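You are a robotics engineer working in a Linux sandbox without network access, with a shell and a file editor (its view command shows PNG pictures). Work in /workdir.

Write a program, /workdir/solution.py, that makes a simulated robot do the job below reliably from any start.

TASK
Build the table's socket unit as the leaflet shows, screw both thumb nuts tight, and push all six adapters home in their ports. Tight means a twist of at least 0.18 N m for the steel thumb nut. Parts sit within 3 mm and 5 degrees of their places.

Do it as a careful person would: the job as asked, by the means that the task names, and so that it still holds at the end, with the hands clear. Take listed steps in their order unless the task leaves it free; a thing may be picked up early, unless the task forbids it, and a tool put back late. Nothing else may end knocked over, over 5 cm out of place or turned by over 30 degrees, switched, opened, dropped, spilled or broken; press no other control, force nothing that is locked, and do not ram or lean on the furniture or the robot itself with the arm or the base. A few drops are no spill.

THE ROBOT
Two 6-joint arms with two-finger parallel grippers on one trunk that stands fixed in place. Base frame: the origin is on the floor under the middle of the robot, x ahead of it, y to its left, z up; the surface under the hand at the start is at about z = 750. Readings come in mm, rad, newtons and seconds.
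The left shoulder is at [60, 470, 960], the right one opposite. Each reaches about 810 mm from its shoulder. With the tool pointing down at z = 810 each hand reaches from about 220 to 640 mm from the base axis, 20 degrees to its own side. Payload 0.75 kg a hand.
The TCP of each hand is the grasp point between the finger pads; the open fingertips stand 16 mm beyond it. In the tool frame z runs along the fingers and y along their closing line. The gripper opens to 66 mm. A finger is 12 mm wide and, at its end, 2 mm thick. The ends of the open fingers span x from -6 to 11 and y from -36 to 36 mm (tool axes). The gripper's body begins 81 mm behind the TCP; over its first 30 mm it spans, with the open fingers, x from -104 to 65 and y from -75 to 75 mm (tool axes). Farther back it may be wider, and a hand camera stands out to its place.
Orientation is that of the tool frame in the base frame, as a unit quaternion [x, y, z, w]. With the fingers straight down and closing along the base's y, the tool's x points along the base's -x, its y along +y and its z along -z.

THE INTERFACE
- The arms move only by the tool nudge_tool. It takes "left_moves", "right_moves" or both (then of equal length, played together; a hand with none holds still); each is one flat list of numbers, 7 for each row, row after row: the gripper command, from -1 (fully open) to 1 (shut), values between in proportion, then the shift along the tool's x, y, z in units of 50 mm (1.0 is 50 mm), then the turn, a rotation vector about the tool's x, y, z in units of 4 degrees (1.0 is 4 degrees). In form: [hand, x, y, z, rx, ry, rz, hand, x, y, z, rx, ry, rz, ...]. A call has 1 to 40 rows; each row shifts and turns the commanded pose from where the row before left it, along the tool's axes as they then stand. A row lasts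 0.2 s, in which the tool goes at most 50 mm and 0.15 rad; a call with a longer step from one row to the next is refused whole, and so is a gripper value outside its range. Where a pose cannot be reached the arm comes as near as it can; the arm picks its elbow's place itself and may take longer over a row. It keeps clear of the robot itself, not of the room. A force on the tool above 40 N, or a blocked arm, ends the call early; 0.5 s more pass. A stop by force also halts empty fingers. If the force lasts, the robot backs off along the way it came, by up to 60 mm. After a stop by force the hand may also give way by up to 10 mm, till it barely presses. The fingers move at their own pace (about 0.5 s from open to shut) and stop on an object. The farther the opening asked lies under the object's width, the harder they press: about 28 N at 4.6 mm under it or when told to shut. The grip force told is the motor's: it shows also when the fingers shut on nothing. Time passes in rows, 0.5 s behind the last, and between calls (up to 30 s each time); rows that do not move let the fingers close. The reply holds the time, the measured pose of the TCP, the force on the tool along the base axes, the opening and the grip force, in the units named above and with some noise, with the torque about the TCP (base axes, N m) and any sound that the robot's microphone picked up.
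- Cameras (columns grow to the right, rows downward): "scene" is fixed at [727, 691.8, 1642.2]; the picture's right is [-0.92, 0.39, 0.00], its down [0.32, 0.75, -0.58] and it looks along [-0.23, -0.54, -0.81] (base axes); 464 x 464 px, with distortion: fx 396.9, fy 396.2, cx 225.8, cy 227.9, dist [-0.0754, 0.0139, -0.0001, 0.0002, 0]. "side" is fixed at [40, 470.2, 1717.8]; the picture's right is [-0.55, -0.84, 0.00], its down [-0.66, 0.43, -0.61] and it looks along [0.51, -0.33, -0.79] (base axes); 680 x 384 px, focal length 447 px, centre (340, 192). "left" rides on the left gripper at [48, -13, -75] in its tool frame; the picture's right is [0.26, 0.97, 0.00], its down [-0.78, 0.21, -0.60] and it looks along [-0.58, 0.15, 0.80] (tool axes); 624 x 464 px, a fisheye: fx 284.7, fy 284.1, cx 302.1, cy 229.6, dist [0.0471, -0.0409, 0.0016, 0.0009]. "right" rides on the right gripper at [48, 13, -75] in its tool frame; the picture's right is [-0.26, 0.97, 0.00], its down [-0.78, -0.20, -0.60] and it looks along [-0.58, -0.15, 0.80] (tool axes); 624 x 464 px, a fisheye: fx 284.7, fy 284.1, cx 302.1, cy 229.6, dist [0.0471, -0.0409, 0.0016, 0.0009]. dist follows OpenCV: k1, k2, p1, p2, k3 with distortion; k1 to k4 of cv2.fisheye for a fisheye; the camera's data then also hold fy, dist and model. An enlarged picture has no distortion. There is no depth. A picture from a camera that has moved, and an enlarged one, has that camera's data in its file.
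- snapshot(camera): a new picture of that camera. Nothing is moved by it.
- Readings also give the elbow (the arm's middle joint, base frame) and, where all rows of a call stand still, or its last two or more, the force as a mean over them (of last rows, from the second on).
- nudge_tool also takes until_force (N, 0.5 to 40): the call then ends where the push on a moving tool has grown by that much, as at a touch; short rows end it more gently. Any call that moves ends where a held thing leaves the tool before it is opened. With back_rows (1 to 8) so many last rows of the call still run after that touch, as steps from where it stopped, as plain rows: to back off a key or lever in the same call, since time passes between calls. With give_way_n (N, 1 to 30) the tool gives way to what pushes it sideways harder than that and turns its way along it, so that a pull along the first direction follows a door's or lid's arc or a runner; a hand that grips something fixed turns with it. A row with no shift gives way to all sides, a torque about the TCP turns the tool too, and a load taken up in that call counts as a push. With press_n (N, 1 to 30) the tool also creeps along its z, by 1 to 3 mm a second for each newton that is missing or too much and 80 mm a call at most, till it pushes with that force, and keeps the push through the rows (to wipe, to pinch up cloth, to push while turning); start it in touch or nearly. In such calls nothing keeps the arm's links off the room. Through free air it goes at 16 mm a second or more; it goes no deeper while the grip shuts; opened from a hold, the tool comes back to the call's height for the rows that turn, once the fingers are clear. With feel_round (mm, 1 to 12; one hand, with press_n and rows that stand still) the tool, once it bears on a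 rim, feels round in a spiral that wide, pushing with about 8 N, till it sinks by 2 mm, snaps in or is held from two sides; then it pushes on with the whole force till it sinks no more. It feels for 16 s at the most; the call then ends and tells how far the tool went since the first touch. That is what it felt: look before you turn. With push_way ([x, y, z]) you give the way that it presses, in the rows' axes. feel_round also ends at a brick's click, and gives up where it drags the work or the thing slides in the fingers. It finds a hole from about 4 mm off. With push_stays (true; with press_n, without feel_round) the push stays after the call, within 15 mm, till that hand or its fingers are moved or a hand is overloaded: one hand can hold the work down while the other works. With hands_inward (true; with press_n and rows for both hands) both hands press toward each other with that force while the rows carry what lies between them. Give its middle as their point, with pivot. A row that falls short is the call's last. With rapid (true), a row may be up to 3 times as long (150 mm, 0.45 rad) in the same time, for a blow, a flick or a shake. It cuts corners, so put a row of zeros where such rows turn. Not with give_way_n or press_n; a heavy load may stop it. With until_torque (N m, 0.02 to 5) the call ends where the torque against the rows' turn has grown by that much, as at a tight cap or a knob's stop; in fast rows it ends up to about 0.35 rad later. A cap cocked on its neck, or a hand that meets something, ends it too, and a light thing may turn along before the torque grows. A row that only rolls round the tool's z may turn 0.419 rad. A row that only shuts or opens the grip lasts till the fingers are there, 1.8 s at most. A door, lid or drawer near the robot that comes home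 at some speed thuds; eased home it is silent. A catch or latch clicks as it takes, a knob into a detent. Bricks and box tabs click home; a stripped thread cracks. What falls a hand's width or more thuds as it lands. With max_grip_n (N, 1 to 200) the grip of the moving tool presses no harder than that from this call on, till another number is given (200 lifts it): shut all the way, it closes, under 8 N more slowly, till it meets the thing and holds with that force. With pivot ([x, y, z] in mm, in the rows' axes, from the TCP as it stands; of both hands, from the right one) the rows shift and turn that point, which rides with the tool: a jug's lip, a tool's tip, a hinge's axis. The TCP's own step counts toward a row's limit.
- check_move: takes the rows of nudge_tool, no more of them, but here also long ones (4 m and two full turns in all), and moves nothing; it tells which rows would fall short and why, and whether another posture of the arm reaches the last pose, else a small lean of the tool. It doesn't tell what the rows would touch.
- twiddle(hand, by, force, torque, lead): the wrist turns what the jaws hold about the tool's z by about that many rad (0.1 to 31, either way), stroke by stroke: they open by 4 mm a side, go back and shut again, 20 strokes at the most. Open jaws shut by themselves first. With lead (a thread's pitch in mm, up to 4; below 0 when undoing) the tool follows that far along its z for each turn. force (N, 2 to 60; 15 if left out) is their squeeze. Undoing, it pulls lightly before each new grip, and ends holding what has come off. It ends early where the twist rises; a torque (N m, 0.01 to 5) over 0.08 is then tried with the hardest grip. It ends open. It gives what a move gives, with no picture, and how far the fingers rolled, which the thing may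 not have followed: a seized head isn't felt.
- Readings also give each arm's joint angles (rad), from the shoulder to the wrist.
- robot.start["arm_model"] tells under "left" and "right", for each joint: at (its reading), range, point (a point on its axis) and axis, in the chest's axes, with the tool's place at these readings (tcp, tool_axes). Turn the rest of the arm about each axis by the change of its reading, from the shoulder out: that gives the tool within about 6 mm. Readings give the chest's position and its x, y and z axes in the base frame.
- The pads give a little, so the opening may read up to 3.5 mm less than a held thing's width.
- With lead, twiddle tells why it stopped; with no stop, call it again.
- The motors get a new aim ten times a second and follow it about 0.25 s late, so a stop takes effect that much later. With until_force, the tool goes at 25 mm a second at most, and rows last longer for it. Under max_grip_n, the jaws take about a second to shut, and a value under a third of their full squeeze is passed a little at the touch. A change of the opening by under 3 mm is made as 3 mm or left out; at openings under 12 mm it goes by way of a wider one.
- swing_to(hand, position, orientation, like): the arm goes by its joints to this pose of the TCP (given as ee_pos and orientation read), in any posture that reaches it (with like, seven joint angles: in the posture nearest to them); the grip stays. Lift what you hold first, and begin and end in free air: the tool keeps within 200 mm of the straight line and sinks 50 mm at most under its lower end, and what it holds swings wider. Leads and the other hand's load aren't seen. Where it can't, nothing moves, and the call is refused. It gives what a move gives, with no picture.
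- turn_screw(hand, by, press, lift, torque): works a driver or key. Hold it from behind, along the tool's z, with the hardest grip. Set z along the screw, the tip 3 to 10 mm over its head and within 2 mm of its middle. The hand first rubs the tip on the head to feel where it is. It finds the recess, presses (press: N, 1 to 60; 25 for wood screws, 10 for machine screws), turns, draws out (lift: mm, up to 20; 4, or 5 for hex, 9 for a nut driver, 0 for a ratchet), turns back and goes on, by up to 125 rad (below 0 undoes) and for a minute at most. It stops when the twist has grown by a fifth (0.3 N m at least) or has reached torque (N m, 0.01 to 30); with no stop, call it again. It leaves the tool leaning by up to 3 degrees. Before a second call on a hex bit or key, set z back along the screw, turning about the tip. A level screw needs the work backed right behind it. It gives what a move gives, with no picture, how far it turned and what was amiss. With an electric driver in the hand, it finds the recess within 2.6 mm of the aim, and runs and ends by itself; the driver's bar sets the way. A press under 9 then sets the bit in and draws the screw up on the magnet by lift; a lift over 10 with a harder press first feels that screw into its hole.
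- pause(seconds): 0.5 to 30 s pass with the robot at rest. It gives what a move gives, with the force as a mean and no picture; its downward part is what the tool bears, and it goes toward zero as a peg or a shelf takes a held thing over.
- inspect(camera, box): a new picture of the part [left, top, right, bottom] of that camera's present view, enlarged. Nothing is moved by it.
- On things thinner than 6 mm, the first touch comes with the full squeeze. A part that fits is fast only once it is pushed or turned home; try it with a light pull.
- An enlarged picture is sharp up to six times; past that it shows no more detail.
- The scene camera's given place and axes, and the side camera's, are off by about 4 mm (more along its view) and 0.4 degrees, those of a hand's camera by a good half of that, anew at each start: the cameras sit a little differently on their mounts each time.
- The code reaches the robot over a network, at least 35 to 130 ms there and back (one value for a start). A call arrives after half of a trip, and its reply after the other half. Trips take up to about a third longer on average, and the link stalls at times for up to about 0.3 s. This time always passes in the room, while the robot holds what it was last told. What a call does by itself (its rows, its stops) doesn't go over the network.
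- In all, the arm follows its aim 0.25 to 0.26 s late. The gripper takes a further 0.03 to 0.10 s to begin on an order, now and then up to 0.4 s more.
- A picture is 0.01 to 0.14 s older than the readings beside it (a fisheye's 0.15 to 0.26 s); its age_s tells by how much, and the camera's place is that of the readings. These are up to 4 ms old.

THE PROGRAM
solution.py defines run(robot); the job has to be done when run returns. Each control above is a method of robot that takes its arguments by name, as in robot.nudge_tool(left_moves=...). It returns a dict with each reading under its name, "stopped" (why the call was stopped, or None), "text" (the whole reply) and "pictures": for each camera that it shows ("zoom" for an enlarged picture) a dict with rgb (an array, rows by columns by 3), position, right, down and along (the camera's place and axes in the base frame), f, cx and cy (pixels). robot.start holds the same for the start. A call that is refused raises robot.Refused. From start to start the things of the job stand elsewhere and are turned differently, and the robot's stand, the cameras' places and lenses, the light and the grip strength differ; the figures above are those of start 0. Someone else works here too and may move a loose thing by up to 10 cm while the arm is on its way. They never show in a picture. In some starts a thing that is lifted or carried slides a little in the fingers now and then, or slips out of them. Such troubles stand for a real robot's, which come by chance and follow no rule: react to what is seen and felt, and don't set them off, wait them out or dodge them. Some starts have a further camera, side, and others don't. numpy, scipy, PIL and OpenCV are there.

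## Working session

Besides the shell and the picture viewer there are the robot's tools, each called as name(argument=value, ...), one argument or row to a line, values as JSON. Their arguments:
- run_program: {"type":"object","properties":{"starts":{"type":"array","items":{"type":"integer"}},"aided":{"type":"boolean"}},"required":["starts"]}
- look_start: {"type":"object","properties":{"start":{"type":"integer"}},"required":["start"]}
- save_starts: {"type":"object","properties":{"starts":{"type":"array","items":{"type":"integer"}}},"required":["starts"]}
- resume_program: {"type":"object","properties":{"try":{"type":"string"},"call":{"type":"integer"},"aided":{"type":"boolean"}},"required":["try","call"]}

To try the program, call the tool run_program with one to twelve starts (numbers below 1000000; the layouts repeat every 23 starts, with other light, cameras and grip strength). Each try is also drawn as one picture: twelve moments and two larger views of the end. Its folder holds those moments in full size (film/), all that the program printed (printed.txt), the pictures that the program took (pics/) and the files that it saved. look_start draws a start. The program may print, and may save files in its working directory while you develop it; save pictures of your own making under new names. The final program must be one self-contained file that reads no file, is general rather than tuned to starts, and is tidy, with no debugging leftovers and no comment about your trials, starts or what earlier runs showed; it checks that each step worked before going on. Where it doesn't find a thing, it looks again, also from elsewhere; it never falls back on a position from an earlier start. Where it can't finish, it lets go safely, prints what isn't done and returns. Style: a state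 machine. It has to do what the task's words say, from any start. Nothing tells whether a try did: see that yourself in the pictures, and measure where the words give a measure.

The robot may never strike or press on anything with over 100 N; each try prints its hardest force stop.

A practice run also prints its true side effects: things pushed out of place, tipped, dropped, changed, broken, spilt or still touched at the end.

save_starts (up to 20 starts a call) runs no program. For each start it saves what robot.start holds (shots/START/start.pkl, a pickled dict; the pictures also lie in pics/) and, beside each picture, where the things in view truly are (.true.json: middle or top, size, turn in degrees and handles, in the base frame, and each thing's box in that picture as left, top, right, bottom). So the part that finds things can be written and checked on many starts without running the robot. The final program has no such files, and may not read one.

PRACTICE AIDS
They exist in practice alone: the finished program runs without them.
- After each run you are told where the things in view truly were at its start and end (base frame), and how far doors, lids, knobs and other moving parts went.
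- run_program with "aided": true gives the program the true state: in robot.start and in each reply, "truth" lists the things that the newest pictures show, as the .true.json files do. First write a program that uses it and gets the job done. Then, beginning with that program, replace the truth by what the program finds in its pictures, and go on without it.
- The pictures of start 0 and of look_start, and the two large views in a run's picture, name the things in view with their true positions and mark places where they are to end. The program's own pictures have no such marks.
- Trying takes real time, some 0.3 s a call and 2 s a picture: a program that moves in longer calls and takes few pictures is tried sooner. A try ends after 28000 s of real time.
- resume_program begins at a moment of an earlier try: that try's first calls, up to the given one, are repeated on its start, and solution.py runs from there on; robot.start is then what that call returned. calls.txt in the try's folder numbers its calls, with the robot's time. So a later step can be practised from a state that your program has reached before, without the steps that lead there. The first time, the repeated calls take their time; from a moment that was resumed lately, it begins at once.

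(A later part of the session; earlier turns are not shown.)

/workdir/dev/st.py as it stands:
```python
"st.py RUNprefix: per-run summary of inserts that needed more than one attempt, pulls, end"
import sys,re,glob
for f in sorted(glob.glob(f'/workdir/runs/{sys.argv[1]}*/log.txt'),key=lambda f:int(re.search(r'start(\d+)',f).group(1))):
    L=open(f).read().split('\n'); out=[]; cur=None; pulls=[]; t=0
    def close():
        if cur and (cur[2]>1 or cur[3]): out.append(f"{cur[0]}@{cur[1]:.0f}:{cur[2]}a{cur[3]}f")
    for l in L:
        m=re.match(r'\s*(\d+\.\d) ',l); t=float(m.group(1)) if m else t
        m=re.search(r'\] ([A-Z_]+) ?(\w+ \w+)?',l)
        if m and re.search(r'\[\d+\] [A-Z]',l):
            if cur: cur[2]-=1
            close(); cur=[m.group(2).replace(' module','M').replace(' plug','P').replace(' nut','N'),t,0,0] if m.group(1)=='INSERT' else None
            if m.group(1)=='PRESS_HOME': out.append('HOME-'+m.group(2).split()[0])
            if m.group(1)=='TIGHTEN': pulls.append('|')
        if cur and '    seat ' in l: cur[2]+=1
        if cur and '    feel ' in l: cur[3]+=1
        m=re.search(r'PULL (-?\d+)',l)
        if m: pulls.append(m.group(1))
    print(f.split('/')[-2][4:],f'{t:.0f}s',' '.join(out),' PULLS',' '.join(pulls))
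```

```bash
cd /workdir/dev && df -h /workdir | tail -1; du -sh ../runs/043_start142/* | sort -h | tail -4; python3 st.py 043 | sed 's/[a-z]*[MPN]@[0-9]*:1a1f //g' | cut -c1-220; grep -E "TROUBLE|WALK|NOT IN|PUT_AWAY|ASIDE" ../runs/043_start*/log.txt | sed 's/..\/runs\/043_//;s/\/log.txt//' | cut -c1-140; grep -n -i -E "stopped|force" ../runs/043_start144/log.txt | head
```

```text
/dev/vda        252G   73G  8.6G  90% /
2.0M	../runs/043_start142/log.pkl
16M	../runs/043_start142/pics.pkl
101M	../runs/043_start142/pics
591M	../runs/043_start142/ck
start142 1768s  PULLS | 32 29 | 23 26
start143 1750s redM@342:2a1f blueM@408:2a1f  PULLS | 26 31 | 26 27
start144 1637s blackM@162:2a2f blueM@314:2a1f  PULLS | 22 27 | 25 27
start146 1670s greenM@360:3a1f orangeM@562:2a1f  PULLS | 21 27 | 28 31
start147 1914s blackM@155:2a1f whiteM@220:2a0f redM@299:1a2f  PULLS | 27 9 21 21 | 25 27
start148 1557s  PULLS | 29 26 | 29 27
start149 1626s yellowM@423:2a1f grey hood@590:1a1f  PULLS | 25 27 | 30 21
start150 1707s  PULLS | 26 28 | 29 37
start151 1724s blackM@168:2a1f whiteM@237:2a0f yellowM@465:3a1f grey hood@643:2a0f blueP@1525:2a2f  PULLS | 29 27 | 28 28
start152 1995s orangeM@643:2a0f  PULLS | 27 33 | 33 27
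start154 1671s blueP@1497:2a0f  PULLS | 26 25 | 26 28
start163 1627s  PULLS | 28 25 | 28 30
start142: 620.7 [420] PUT_AWAY grey hood 
start142: 634.5   TROUBLE the grey hood couldn't be fitted as it was held
start143: 648.7 [416] TAKE grey hood ASIDE white plug right w42 3L>40H to [ 316. -300.]
start143: 660.5   TROUBLE the fingers missed the white plug
start143: 663.5 [425] TAKE grey hood ASIDE white plug right w22 46L>10L to [ 295. -279.]
start143: 668.3   TROUBLE the white plug isn't where it was
start144: 402.7   TROUBLE the yellow module isn't where it was
start144: 925.9   PULL 22 friction 7 WALK
start146: 421.7   TROUBLE the green module has shifted in the fingers
start146: 679.6   TROUBLE the right nut isn't where it was
start146:1012.2   PULL 21 friction 5 WALK
start149: 927.1   PULL 25 friction 3 WALK
start150:1294.6 [768] PUT_AWAY white plug 
start150:1310.4   TROUBLE the white plug couldn't be fitted as it was held
start150:1340.7   TROUBLE stopped in row 1 (right hand): the held thing left the tool; the commanded pose is now the measured one
start150:1340.7   TROUBLE the white plug has left the fingers
start151: 717.2   TROUBLE stopped in row 1 (right hand): the held thing left the tool; the commanded pose is now the measured one
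start151: 717.2   TROUBLE the right nut has left the fingers
start152: 297.6   TROUBLE the blue module needs another grasp
start152: 543.2   TROUBLE the orange module has shifted in the fingers
start152: 610.1   TROUBLE the orange module has shifted in the fingers
start163: 949.5   TROUBLE the left nut isn't where it was
start163:1277.6   TROUBLE the white plug has left the fingers
139: 211.8       ! nudge_tool the left tool went since the first touch: [-1.6, 1.2, -14.6] | stopped in row 2 (left hand): it sank and bears again, or is held from two sides; the c
226: 344.6       ! nudge_tool the left tool went since the first touch: [-1.2, 1.3, -16.0] | stopped in row 2 (left hand): it sank and bears again, or is held from two sides; the c
252: 386.9       ! nudge_tool the right tool went since the first touch: [-0.7, -0.6, -16.9] | stopped in row 2 (right hand): it sank and bears again, or is held from two sides; th
442: 904.9       ! nudge_tool stopped in row 4 (right hand): the torque grew by the amount asked; the commanded pose is now the measured one
544:1279.9       ! nudge_tool stopped in row 4 (left hand): the torque grew by the amount asked; the commanded pose is now the measured one
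617:1441.7       ! nudge_tool stopped in row 5 (right hand): the force on the tool passed its limit at 40 N (the readings are from after the stop); the commanded pose is now the me
672:1524.6       ! nudge_tool the right tool went since the first touch: [0.8, 0.5, -4.6] | heard: snap | stopped in row 2 (right hand): it sank and bears again, or is held from tw
728:1605.9       ! nudge_tool the right tool went since the first touch: [-1.0, 3.0, -9.1] | stopped in row 2 (right hand): it sank and bears again, or is held from two sides; the 
```

```bash
cd /workdir/runs && du -sc 0[0-3]*/ck 040*/ck 2>/dev/null | tail -1 && rm -rf 0[0-3]*/ck 040*/ck && df -h /workdir | tail -1; grep -oh "heard: [a-z ,]*" 04[1-3]*/log.txt | sort | uniq -c; cd ../dev; python3 lg.py 043_start144 1425 1450 | cut -c1-170 | tail -14
```

```text
39796536	total
/dev/vda        252G   35G   47G  43% /
    133 heard: snap
     13 heard: snap 
1436.5 press 10 rel [1 0.2 3.2] r[-0.3 0.4 0.1] F [-11 -16 19]
1438.3 press 15 rel [0.9 -0.1 2.6] r[-0.4 0.4 0.1] F [-6 -5 21]
1440.1 ! nudge_tool heard: snap
1440.1 press 20 rel [1.1 -0.2 -1.7] r[-0.0 -0.0 0.1] F [-1 5 23]
1441.7 ! nudge_tool stop: the force on the tool passed its limit at 40 N (the readings are from after the stop); the commanded pose is now the me
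1441.7 press 24 rel [0.6 0 -0.9] r[-0.2 0.0 -0.1] F [-5 -7 2]
1441.7 #188 load sup 0.89 n 159 change [0.1 0.1 -0.3] r[-0.0 -1.4 -0.2] w 34.8
1441.7 #189 housing [0 0 0] r[-0.0 0 0.0]
1441.7 seat rel [0.4 0.8 -0.6] r[1.2 0.3 -0.1]
1447.6 [815] CHECK red plug
1447.6 #190 housing [-0.1 0.3 0.1] r[0.0 0.0 0]
1447.6 #191 red plug sup 0.92 n 165 moved [-0.0 0 0.0] [0 0 0]
1447.6 #191 height 0
1447.6 [817] TAKE blue plug right w9 25L>25L to [511 -19]
```

```bash
cd /workdir/dev; python3 lg.py 043_start143 630 720 -crept | cut -c1-150 | head -40; python3 lg.py 043_start150 1275 1400 -crept | cut -c1-150 | head -50
```

```text
== 043_start143
631.4 #151 load sup 0.93 n 128 change [0 0 0] r[-0.0 -0.0 -0.0] w 44
631.4 #152 housing [-0.4 -0.2 0.2] r[-0.0 0.1 0.0]
631.4 seat rel [-1 0.2 28.6] r[-0.1 0.1 0.0]
638.2 press 3 rel [-1.2 0.9 11.8] r[0.1 -0.0 -0.1] F [-4 -3 4]
640 press 4 rel [-1.1 1.1 4.8] r[0.0 0.0 -0.1] F [5 3 5]
641.8 press 4 rel [-1.4 0.7 0.8] r[0.1 0.1 -0.0] F [-8 -5 9]
643.6 press 4 rel [-1.4 0.7 0.8] r[0.2 0.1 -0.0] F [-12 -8 10]
643.6 #153 load sup 0.85 n 91 change [-0.1 -0.1 0.1] r[0.2 -0.3 0.2] w 44
643.6 #154 housing [-0.1 -0.1 0] r[-0.0 0.0 0.0]
643.6 seat rel [-0.8 0.5 0.8] r[0.0 -0.1 -0.3]
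648.7 [414] CHECK orange module
648.7 #155 housing [-0.3 0 0.4] r[-0.0 0.1 -0.0]
648.7 #156 orange module sup 0.89 n 92 moved [0 -0.1 0.0] [-0.1 0 0]
648.7 #156 height 0
648.7 [416] TAKE grey hood ASIDE white plug right w42 3L>40H to [316 -300]
654.3 #157 white plug sup 0.71 n 192 moved [-7.1 -4.4 2.0] [1.8 -1.1 -8.5]
659.3 shut 0 25.4
660.5 TROUBLE the fingers missed the white plug
660.5 [423] RECOVER grey hood
663.5 [425] TAKE grey hood ASIDE white plug right w22 46L>10L to [295 -279]
668.3 #158 white plug sup 0.32 n 167 moved [-8.2 -10.8 1.0] [0.1 -2 -0.7]
668.3 #159 white plug sup 0.48 n 138 moved [-28.9 -9.9 2.3] [0.4 2 0]
668.3 TROUBLE the white plug isn't where it was
668.3 [428] RECOVER grey hood
668.3 [428] TAKE grey hood left w9 31H~10>30H to [295 100]
680.3 #160 grey hood sup 0.91 n 593 moved [-0.1 -0.1 0.1] [0.2 -0.5 0]
685.7 shut 8.4 32.6
688.5 #161 load sup 0.96 n 586 change [0.5 0.1 -0.6] r[0.9 0.4 1.1] w 8.4
688.5 [438] LAY_DOWN grey hood left w9 29H>29H to [295 100]
693.2 #162 load sup 0.97 n 577 change [0 0 0.3] r[0.0 0.0 -0.0] w 8.4
697.2 press 4 at [298 96 751] F [-8 8 21]
702.1 [446] TAKE grey hood right w59 30L>30L to [520 -5]
710.9 #163 grey hood sup 0.92 n 416 moved [-0.2 -0.6 -0.1] [-0.2 0 0.2]
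716.5 shut 58.4 33.2
719.3 #164 load sup 0.94 n 404 change [-1.3 -0.3 0] r[-0.2 -0.1 -0.0] w 58.4
719.3 [456] INSERT grey hood right w59 30L>30L to [520 -5]
== 043_start150
1286.3 #170 white plug sup 0.86 n 222 moved [0.1 -0.3 -0.1] [1.1 -0.5 0.8]
1291.8 shut 44.8 32.5
1294.6 #171 load sup 0.91 n 195 change [-1.8 1.7 -5] r[16.2 -1.7 -1.3] w 44.8
1294.6 [768] PUT_AWAY white plug
1302.1 #172 load sup 0.91 n 197 change [-0.3 0.1 0] r[-0.1 0.8 0.1] w 44.8
1305.8 press 4 at [299 -205 769] F [-7 -5 16]
1310.4 TROUBLE the white plug couldn't be fitted as it was held
1310.4 [776] RECOVER white plug
1310.4 [776] FIND white plug
1315 #174 white plug sup 0.94 n 190 moved [7.6 3.0 -0.7] [-0.6 -0.1 -14.9]
1315 identify white [283.6 -231.7] -> ['white plug' array([288. -225. 760]) 89 '']
1315 view right [353 -115 1081] missing []
1318 near white plug
1318 #175 white plug sup 0.94 n 190 moved [2.6 -0.5 -1.9] [-0.2 -0.4 -14.2]
1318 identify white [284 -227.1] -> ['white plug' array([286. -224. 759]) 90 '']
1318 [781] TAKE white plug right w42 0H>0H to [284 -18]
1328.8 #176 white plug sup 0.88 n 216 moved [0.3 1.5 1.5] [0 0.6 -0.3]
1334.1 shut 43 33.1
1337 #177 load sup 0.91 n 195 change [-2 -1.2 -3.4] r[-3.4 7.7 8.3] w 43.3
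1337 [790] LAY_DOWN white plug right w42 87L>8L to [284 -18]
1340.7 ! nudge_tool stop: the held thing left the tool; the commanded pose is now the measured one
1340.7 TROUBLE stop: the held thing left the tool; the commanded pose is now the measured one
1340.7 [791] RECOVER white plug
1340.7 TROUBLE the white plug has left the fingers
1340.7 [791] RECOVER white plug
1340.7 [791] FIND white plug
1346 #179 white plug sup 0.93 n 204 moved [11.4 -4.2 -0.1] [-0.1 0.6 -25.6]
1346 identify white [305.9 -224.5] -> ['white plug' array([311. -230. 761]) 90 '']
1346 view right [390 -339 1072] missing []
1349.6 near white plug
1349.6 #180 white plug sup 0.94 n 151 moved [10.3 -0.5 -1.2] [0.1 0 -26.2]
1349.6 identify white [308.7 -225.0] -> ['white plug' array([312. -229. 760]) 90 '']
1349.6 [797] TAKE white plug right w42 0H>0L to [284 -18]
1359 #181 white plug sup 0.89 n 222 moved [0.6 -0.8 0.6] [0.4 1.3 0]
1364.3 shut 40.8 33.6
1367.1 #182 load sup 0.92 n 205 change [0.4 -0.2 0] r[0.3 -0.3 -0.1] w 40.8
1367.1 [806] LAY_DOWN white plug right w42 90H>0H to [284 -18]
1374.9 #183 load sup 0.90 n 203 change [0.5 0 -0.1] r[0.3 -2.1 -0.3] w 40.8
1378.8 press 4 at [285 -18 761] F [-3 -7 13]
1383.4 [814] TAKE white plug left w36 40H>50L to [515 172]
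1392.7 #184 white plug sup 0.93 n 201 moved [0.8 -1.9 -1.6] [0.2 -0.5 0]
1398 shut 34.8 33.7
```

```bash
cd /workdir; cat build.py; cat src/40_arm.py
```

```text
import glob,sys
src='\n\n'.join(open(f).read() for f in sorted(glob.glob('/workdir/src/*.py')))
open('/workdir/dev/sol.py','w').write(src)
if 'final' in sys.argv: open('/workdir/solution.py','w').write(src)
# ---------------------------------------------------------------- the arms

TABLE_Z = 750.0
UPPER_ARM, UPPER_BEND, FOREARM, HAND = np.hypot(60, 300), np.arctan2(60, 300), 300.0, 199.7
JOINT_LOW = np.array([-1.7, -1.2, 0.50, -2.2, 0.18, -2.9])
JOINT_HIGH = np.array([2.2, 1.205, 2.60, 2.2, 2.10, 2.9])
SAG = np.array([0, -41e-6, -25e-6, 0, 0, 0])
FRICTION = np.array([1.0, 12.0, 4.5, 2.5, 3.5, 4.5]) / 1000
STIFFNESS = np.array([80.0, 260.0, 260.0, 70.0, 100.0, 30.0]) * 1000
FULL_OPENING = 66.0


def hand_pointing(yaw, tilt=0.0):
    """The tool with its -x toward yaw, and its fingers tilted that way from straight down."""
    return turn(Z, yaw) @ turn(Y, -tilt) @ frame(np.diag([-1.0, 1.0, -1.0]))


class Arm:
    """One arm: its geometry, its readings, the errors learnt so far, and what it was last told."""

    def __init__(self, name, start):
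        self.name = name
        self.side = 1 if name == "left" else -1
        self.shoulder = np.array([60.0, 470.0 * self.side, 960.0])
        self.signs = np.array([-self.side, 1, 1, -self.side, 1, -self.side])
        self.offsets, self.mount_error = np.zeros(6), np.zeros(6)
        self.slack = np.array([-FRICTION, FRICTION])
        self.read(start)
        self.camera = Picture(start["pictures"][name])
        self.told_mount = inverse(self.told) @ self.camera.told_pose
        self.aim, self.aim_joints, self.ways = self.told, self.readings, np.ones(6, int)
        self.aim_known = False
        self.grip = -1.0
        self.load = self.grasp = self.load_in_view = self.first_in_view = None
        self.load_seen = False

    def read(self, reply):
        name = self.name
        self.told = frame(Rotation.from_quat(reply[name + "_orientation"]).as_matrix(), reply[name + "_ee_pos"])
        coarse = np.delete(np.array(reply[name + "_joint angles"], float), 2)
        self.readings = coarse + np.clip(np.nan_to_num(self.joints_for(self.told) - coarse), -0.001, 0.001)
        self.opening, self.squeeze = reply[name + "_width"], reply[name + "_grasp_force"]
        self.force = np.array(reply.get(name + "_mean force", reply[name + "_wrist_force"]))
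        self.torque = np.array(reply[name + "_wrist_torque"])

    def chain(self, joints):
        """The tool's pose, a point on each joint's axis, and the axes."""
        angles = joints * self.signs
        waist = rot(Z * angles[0])
        upper = waist @ rot(Y * angles[1])
        fore = upper @ rot(Y * angles[2])
        rolled = fore @ rot(Z * angles[3])
        hand = rolled @ rot(Y * angles[4])
        elbow = self.shoulder + upper @ (60, 0, 300)
        wrist = elbow + FOREARM * fore[:, 2]
        tool = frame(hand @ rot(Z * angles[5]), wrist + HAND * hand[:, 2])
        axes = np.array([Z, waist[:, 1], waist[:, 1], fore[:, 2], rolled[:, 1], hand[:, 2]]) * self.signs[:, None]
        return tool, np.array([self.shoulder, self.shoulder, elbow, wrist, wrist, wrist]), axes

    def pose_at(self, joints):
        return self.chain(joints)[0]

    def twists(self, joints):
        """How the hand moves with each joint, as columns in the room's axes."""
        _, points, axes = self.chain(joints)
        return np.r_[axes.T, np.cross(points, axes).T]

    def joints_for(self, poses):
        """The joint angles for one tool pose or a stack of them; not a number out of reach."""
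        wrist = poses[..., :3, 3] - HAND * poses[..., :3, 2] - self.shoulder
        waist, out = np.arctan2(wrist[..., 1], wrist[..., 0]), np.hypot(wrist[..., 0], wrist[..., 1])
        cosine = ((wrist ** 2).sum(-1) - UPPER_ARM ** 2 - FOREARM ** 2) / (2 * UPPER_ARM * FOREARM)
        bend = np.arccos(np.where(np.abs(cosine) <= 1, cosine, np.nan))
        upper = np.arctan2(out, wrist[..., 2]) - np.arctan2(FOREARM * np.sin(bend), UPPER_ARM + FOREARM * cosine)
        c, s, cw, sw = np.cos(upper + bend), np.sin(upper + bend), np.cos(waist), np.sin(waist)
        fore = np.array([[c * cw, c * sw, -s], [-sw, cw, 0 * s], [s * cw, s * sw, c]])
        m = np.einsum("ij...,...jk->ik...", fore, poses[..., :3, :3])
        angles = [waist, upper - UPPER_BEND, bend + UPPER_BEND, np.arctan2(m[1, 2], m[0, 2]),
                  np.arccos(np.clip(m[2, 2], -1, 1)), np.arctan2(m[2, 1], -m[2, 0])]
        return np.stack(angles, -1) * self.signs

    def room_left(self, poses):
        """How far, in radians, the joints stay inside their working ranges; below 0 out of them."""
        readings = self.joints_for(poses) - self.offsets
        return np.nan_to_num(np.minimum(readings - JOINT_LOW, JOINT_HIGH - readings), nan=-1.0).min(-1)

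    def correction(self, readings):
        """Takes poses as the robot tells them to where they truly are."""
        return self.pose_at(readings + self.offsets) @ inverse(self.pose_at(readings))

    @property
    def joints(self):
        return self.readings + self.offsets

    @property
    def tool(self):
        return self.correction(self.readings) @ self.told

    @property
    def mount(self):
        return self.told_mount @ small_move(self.mount_error)

    def sag(self, joints):
        tool, points, axes = self.chain(joints)
        return SAG * (np.cross(apply(tool, (0, 0, -100)) - points, -Z) * axes).sum(1)

    def lead(self, joints, ways):
        """How far the motors' aim has to lie from the angles at which the joints are to come to rest."""
        return self.sag(joints) + self.slack[ways, np.arange(6)] - self.offsets

    def bend(self, joints, force, point):
        """How much farther the aim has to lie for the hand to push with a force at a point of the room."""
        return self.twists(joints).T @ np.r_[np.cross(point, force), force] / STIFFNESS

    def learn_slack(self, which):
        miss = np.clip(self.aim_joints - self.joints - self.lead(self.joints, self.ways), -0.02, 0.02) * which
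        self.slack += 0.25 * miss
        self.slack[self.ways, np.arange(6)] += 0.3 * miss

        """Sets the opening for the rows to come; an opening of 0 grips."""
        self.grip = float(np.clip(1 - 2 * opening / FULL_OPENING, -1, 1))


class Calibration:
    """Learns the joints' offsets, the cameras' seats and the housing's place from sightings of the housing."""

    ARM_DOUBT = np.r_[rad([1.2, 1.2, 1.2, 2.5, 2.5, 2.5]), rad([0.3] * 3), 1.5, 1.5, 3.0]
    HOUSING_DOUBT = np.r_[rad([0.02, 0.02, 6.0]), 40.0, 40.0, 0.2]
    UNEXPLAINED = 0.12, 0.4

    def __init__(self, arms):
        self.arms = arms
        self.covariance = np.diag(np.r_[self.ARM_DOUBT, self.ARM_DOUBT, self.HOUSING_DOUBT] ** 2)
        self.count = 0
        self.restart(None)

    def restart(self, housing, degrees=0.0, mm=0.0):
        """Goes on from what has been learnt so far, with a housing that may have slid about this pose."""
        self.housing = self.first_housing = housing
        self.covariance[24:, 24:] += np.diag([0, 0, rad(degrees), mm, mm, 0]) ** 2
        self.weights = np.linalg.inv(self.covariance)
        self.first_errors = self._errors()
        self.sightings = []

    def _errors(self):
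        return np.concatenate([np.r_[arm.offsets, arm.mount_error] for arm in self.arms])

    def _camera(self, arm, readings, told_camera):
        """A hand camera's pose, and how it depends on the unknowns."""
        pose = arm.correction(readings) @ told_camera @ small_move(arm.mount_error)
        slope = np.zeros((6, 30))
        first = 12 * self.arms.index(arm)
        slope[:, first:first + 12] = np.c_[arm.twists(readings + arm.offsets), adjoint(pose)]
        return pose, slope

    def _against_housing(self, slope):
        return slope - np.c_[np.zeros((6, 24)), adjoint(self.housing)]

    def place(self, picture):
        """Sets where a hand camera's picture was taken from, and how sure that is."""
        picture.pose, slope = self._camera(picture.arm, picture.readings, picture.told_pose)
        rest = spread(picture.pose, *self.UNEXPLAINED)
        picture.doubt = slope @ self.covariance @ slope.T + rest
        if self.housing is not None:
            slope = self._against_housing(slope)
            picture.housing_doubt = slope @ self.covariance @ slope.T + rest

    def gain(self, arm, joints):
        """How much a sighting from these joint angles would tell."""
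        readings = joints - arm.offsets
        camera, slope = self._camera(arm, readings, arm.pose_at(readings) @ arm.told_mount)
        slope, noise = self._against_housing(slope), spread(camera, *self.UNEXPLAINED)
        return np.linalg.slogdet(np.eye(6) + slope @ self.covariance @ slope.T @ np.linalg.inv(noise))[1] / 2

    def add(self, picture, fit):
        outward = adjoint(picture.pose)
        information = outward.T @ fit.evidence @ outward + 1e-6 * np.eye(6)
        noise = np.linalg.inv(information) + spread(np.eye(4), *self.UNEXPLAINED)
        self.sightings.append((picture.arm, picture.readings, picture.told_pose,
                               inverse(picture.pose) @ fit.pose, np.linalg.inv(noise)))
        self.count += 1
        for _ in range(3):
            self._improve()
        self.place(picture)

    def _improve(self):
        state = np.r_[self._errors() - self.first_errors, twist_of(inverse(self.first_housing) @ self.housing)]
        normal, pull = self.weights.copy(), -self.weights @ state
        for index, (arm, readings, told_camera, seen, information) in enumerate(self.sightings):
            camera, slope = self._camera(arm, readings, told_camera)
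            slope = adjoint(inverse(camera)) @ self._against_housing(slope)
            miss = twist_of(inverse(camera) @ self.housing @ inverse(seen))
            newest = index == len(self.sightings) - 1
            trust = 1.0 if newest and self.count < 9 else 1 / (1 + miss @ information @ miss / 40)
            normal += trust * slope.T @ information @ slope
            pull += trust * slope.T @ information @ miss
        self.covariance = np.linalg.inv(normal)
        step = self.covariance @ pull
        for arm, part in zip(self.arms, (step[:12], step[12:24])):
            arm.offsets, arm.mount_error = arm.offsets + part[:6], arm.mount_error + part[6:]
        self.housing = self.housing @ small_move(step[24:])


class Blocked(Exception):
    """A move was stopped or couldn't be made."""


def eased(count):
    """Parts of a way, one for each row, that begin and end gently."""
    speeds = np.minimum(np.minimum(np.arange(1, count + 1), np.arange(count, 0, -1)) / 2.5, 1.0)
    return np.cumsum(speeds) / speeds.sum()


def row_count(mm, radians, speed, spin):
    need = max(mm / speed, radians / spin)
    return int(np.ceil(need + 1.7)) if need > 1.2 else 1 + int(need > 0.4) + int(need > 0.8)


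class Rig:
    """Moves the arms and takes the pictures. Poses are true ones, as far as the calibration knows."""

    def __init__(self, robot):
        self.robot = robot
        self.reply = robot.start
        self.sounds = []
        self.left, self.right = self.arms = [Arm(name, robot.start) for name in ("left", "right")]
        self.calibration = Calibration(self.arms)

    def call(self, control, **arguments):
        try:
            self.reply = getattr(self.robot, control)(**arguments)
        except self.robot.Refused as refusal:
            raise Blocked(f"{control} was refused: {refusal}") from refusal
        for arm in self.arms:
            if arm.name + "_ee_pos" in self.reply:
                arm.read(self.reply)
            if arm.name + " hand out of reach" in self.reply["text"]:
                arm.aim_known = False
        if self.reply.get("heard"):
            self.sounds.append(str(self.reply["heard"]))
        return self.reply

    def snapped(self):
        return any("snap" in sound or "click" in sound for sound in self.sounds)

    def picture(self, arm, points=None, widest=200):
        """A picture from a hand's camera; if points are given, enlarged round them."""
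        if points is None:
            data = self.call("snapshot", camera=arm.name)["pictures"][arm.name]
        else:
            pixels = arm.camera.project(apply(inverse(arm.tool @ arm.mount), points))
            low, high = pixels.min(0), pixels.max(0)
            half = np.clip((high - low).max() / 2 + 14, 54, widest)
            middle = np.clip((low + high) / 2, half, arm.camera.size - half)
            box = [int(v) for v in (*middle - half, *middle + half)]
            data = self.call("inspect", camera=arm.name, box=box)["pictures"]["zoom"]
        picture = Picture(data)
        picture.arm, picture.readings = arm, arm.readings
        picture.blockers = [planes_in(inverse(arm.mount), planes) for planes in finger_solids(arm.opening)]
        self.calibration.place(picture)
        return picture

    def sync(self, arm, joints=None):
        """Gives the arm an absolute aim, so that rows start from a known one. Without joints it rests where it is."""
        joints = arm.joints if joints is None else joints
        aim_joints = joints - arm.offsets + arm.sag(joints) + arm.slack.mean(0)
        aim = arm.pose_at(aim_joints)
        self.call("swing_to", hand=arm.name, position=aim[:3, 3].tolist(),
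                  orientation=Rotation.from_matrix(aim[:3, :3]).as_quat().tolist(),
                  like=np.insert(aim_joints, 2, 0).tolist())
        arm.aim, arm.aim_joints, arm.aim_known = aim, aim_joints, not self.reply["stopped"]

    @staticmethod
    def rows_through(arm, aims):
        """Rows that lead the arm's aim through these joint angles."""
        rows = []
        for joints in aims:
            pose = arm.pose_at(joints)
            step = inverse(arm.aim) @ pose
            count = int(max(norm(step[:3, 3]) / 49, norm(rotvec(step)) / 0.147)) + 1
            for k in range(count):
                part = inverse(between(np.eye(4), step, k / count)) @ between(np.eye(4), step, (k + 1) / count)
                rows.append([arm.grip, *part[:3, 3] / 50, *rotvec(part) / rad(4)])
            arm.aim, arm.aim_joints = pose, joints
        return rows

    def play(self, arm, rows, rest=0, **options):
        """Plays rows, then some that stand still. Returns why they were stopped, if they were."""
        rows = rows + [[arm.grip] + [0.0] * 6] * rest
        for first in range(0, len(rows), 40):
            moves = {arm.name + "_moves": np.ravel(rows[first:first + 40]).tolist()}
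            if self.call("nudge_tool", **moves, **options)["stopped"]:
                arm.aim_known = False
                break
        return self.reply["stopped"]

    def follow(self, arm, path, rest=0, free=True):
        """Takes the arm along a path of joint angles, with a lead against weight and friction.

        free tells that it is to end in touch with nothing."""
        if not arm.aim_known:
            self.sync(arm)
        aims, first = [], arm.joints
        last = first
        for joints in path:
            turned = np.abs(joints - last) > 0.0015
            arm.ways = np.where(turned, joints > last, arm.ways).astype(int)
            last = np.where(turned, joints, last)
            aims.append(joints + arm.lead(joints, arm.ways))
        stopped = self.play(arm, self.rows_through(arm, aims), rest)
        if stopped and free:
            raise Blocked(stopped)
        if free and arm.aim_known:
            arm.learn_slack(np.abs(path[-1] - first) > 0.003)
        return stopped

    @staticmethod
    def line(arm, start, goal, speed=30.0, spin=0.1):
        """The joint angles along a straight way of the tool."""
        step = inverse(start) @ goal
        parts = eased(row_count(norm(step[:3, 3]), norm(rotvec(step)), speed, spin))
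        path = arm.joints_for(np.array([between(start, goal, part) for part in parts]))
        if np.isnan(path).any() or np.abs(np.diff(np.r_[[arm.joints_for(start)], path], axis=0)).max() > 1.0:
            raise Blocked("a straight way is out of reach")
        return list(path)

    @staticmethod
    def sweep(arm, start, goal):
        """The joint angles along an even turn of all joints."""
        poses = [arm.pose_at(start + (goal - start) * part) for part in np.linspace(0, 1, 7)]
        steps = [inverse(a) @ b for a, b in zip(poses, poses[1:])]
        mm, radians = max(norm(step[:3, 3]) for step in steps), max(norm(rotvec(step)) for step in steps)
        return [start + (goal - start) * part for part in eased(row_count(6 * mm, 6 * radians, 46, 0.138))]

    def glide(self, arm, goal, speed=30.0, rest=0, free=True):
        return self.follow(arm, self.line(arm, arm.tool, goal, speed), rest, free)

    def press(self, arm, goal, newtons, point, count=4):
        """Aims so that the tool, once it is in the goal, pushes straight down through a point of the room."""
        if not arm.aim_known:
            self.sync(arm)
        joints, lower = arm.joints_for(np.array([goal, moved(goal, -Z)]))
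        if np.isnan(joints + lower).any():
            raise Blocked("a push is out of reach")
        arm.ways = np.where(np.abs(lower - joints) > 2e-4, lower > joints, arm.ways).astype(int)
        aim = joints + arm.lead(joints, arm.ways) + arm.bend(joints, -newtons * Z, point)
        aims = [arm.aim_joints + (aim - arm.aim_joints) * (k + 1) / count for k in range(count)]
        return self.play(arm, self.rows_through(arm, aims), 2)

    def wind(self, arm, start, path, newtons, rest=0, **options):
        """Turns what the hand grips along a path of joint angles, leaning on it from above all the way."""
        aims = []
        for last, joints in zip([start, *path], path):
            turned = (np.abs(joints - last) > 2e-4) & (np.arange(6) != 1)
            arm.ways = np.where(turned, joints > last, arm.ways).astype(int)
            point = apply(arm.pose_at(joints), (0, 0, 10))
            aims.append(joints + arm.lead(joints, arm.ways) + arm.bend(joints, -newtons * Z, point))
        return self.play(arm, self.rows_through(arm, aims), rest, **options)

    def feel(self, arm, newtons, radius):
        """Lowers the tool till it bears, and feels round for a way in."""
        self.play(arm, [], 2, press_n=newtons, feel_round=radius, push_way=(-arm.told[2, :3]).tolist())
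        arm.aim_known = False

    def set_opening(self, arm, opening):
        arm.set_grip(opening)
        self.play(arm, [], 1)
```

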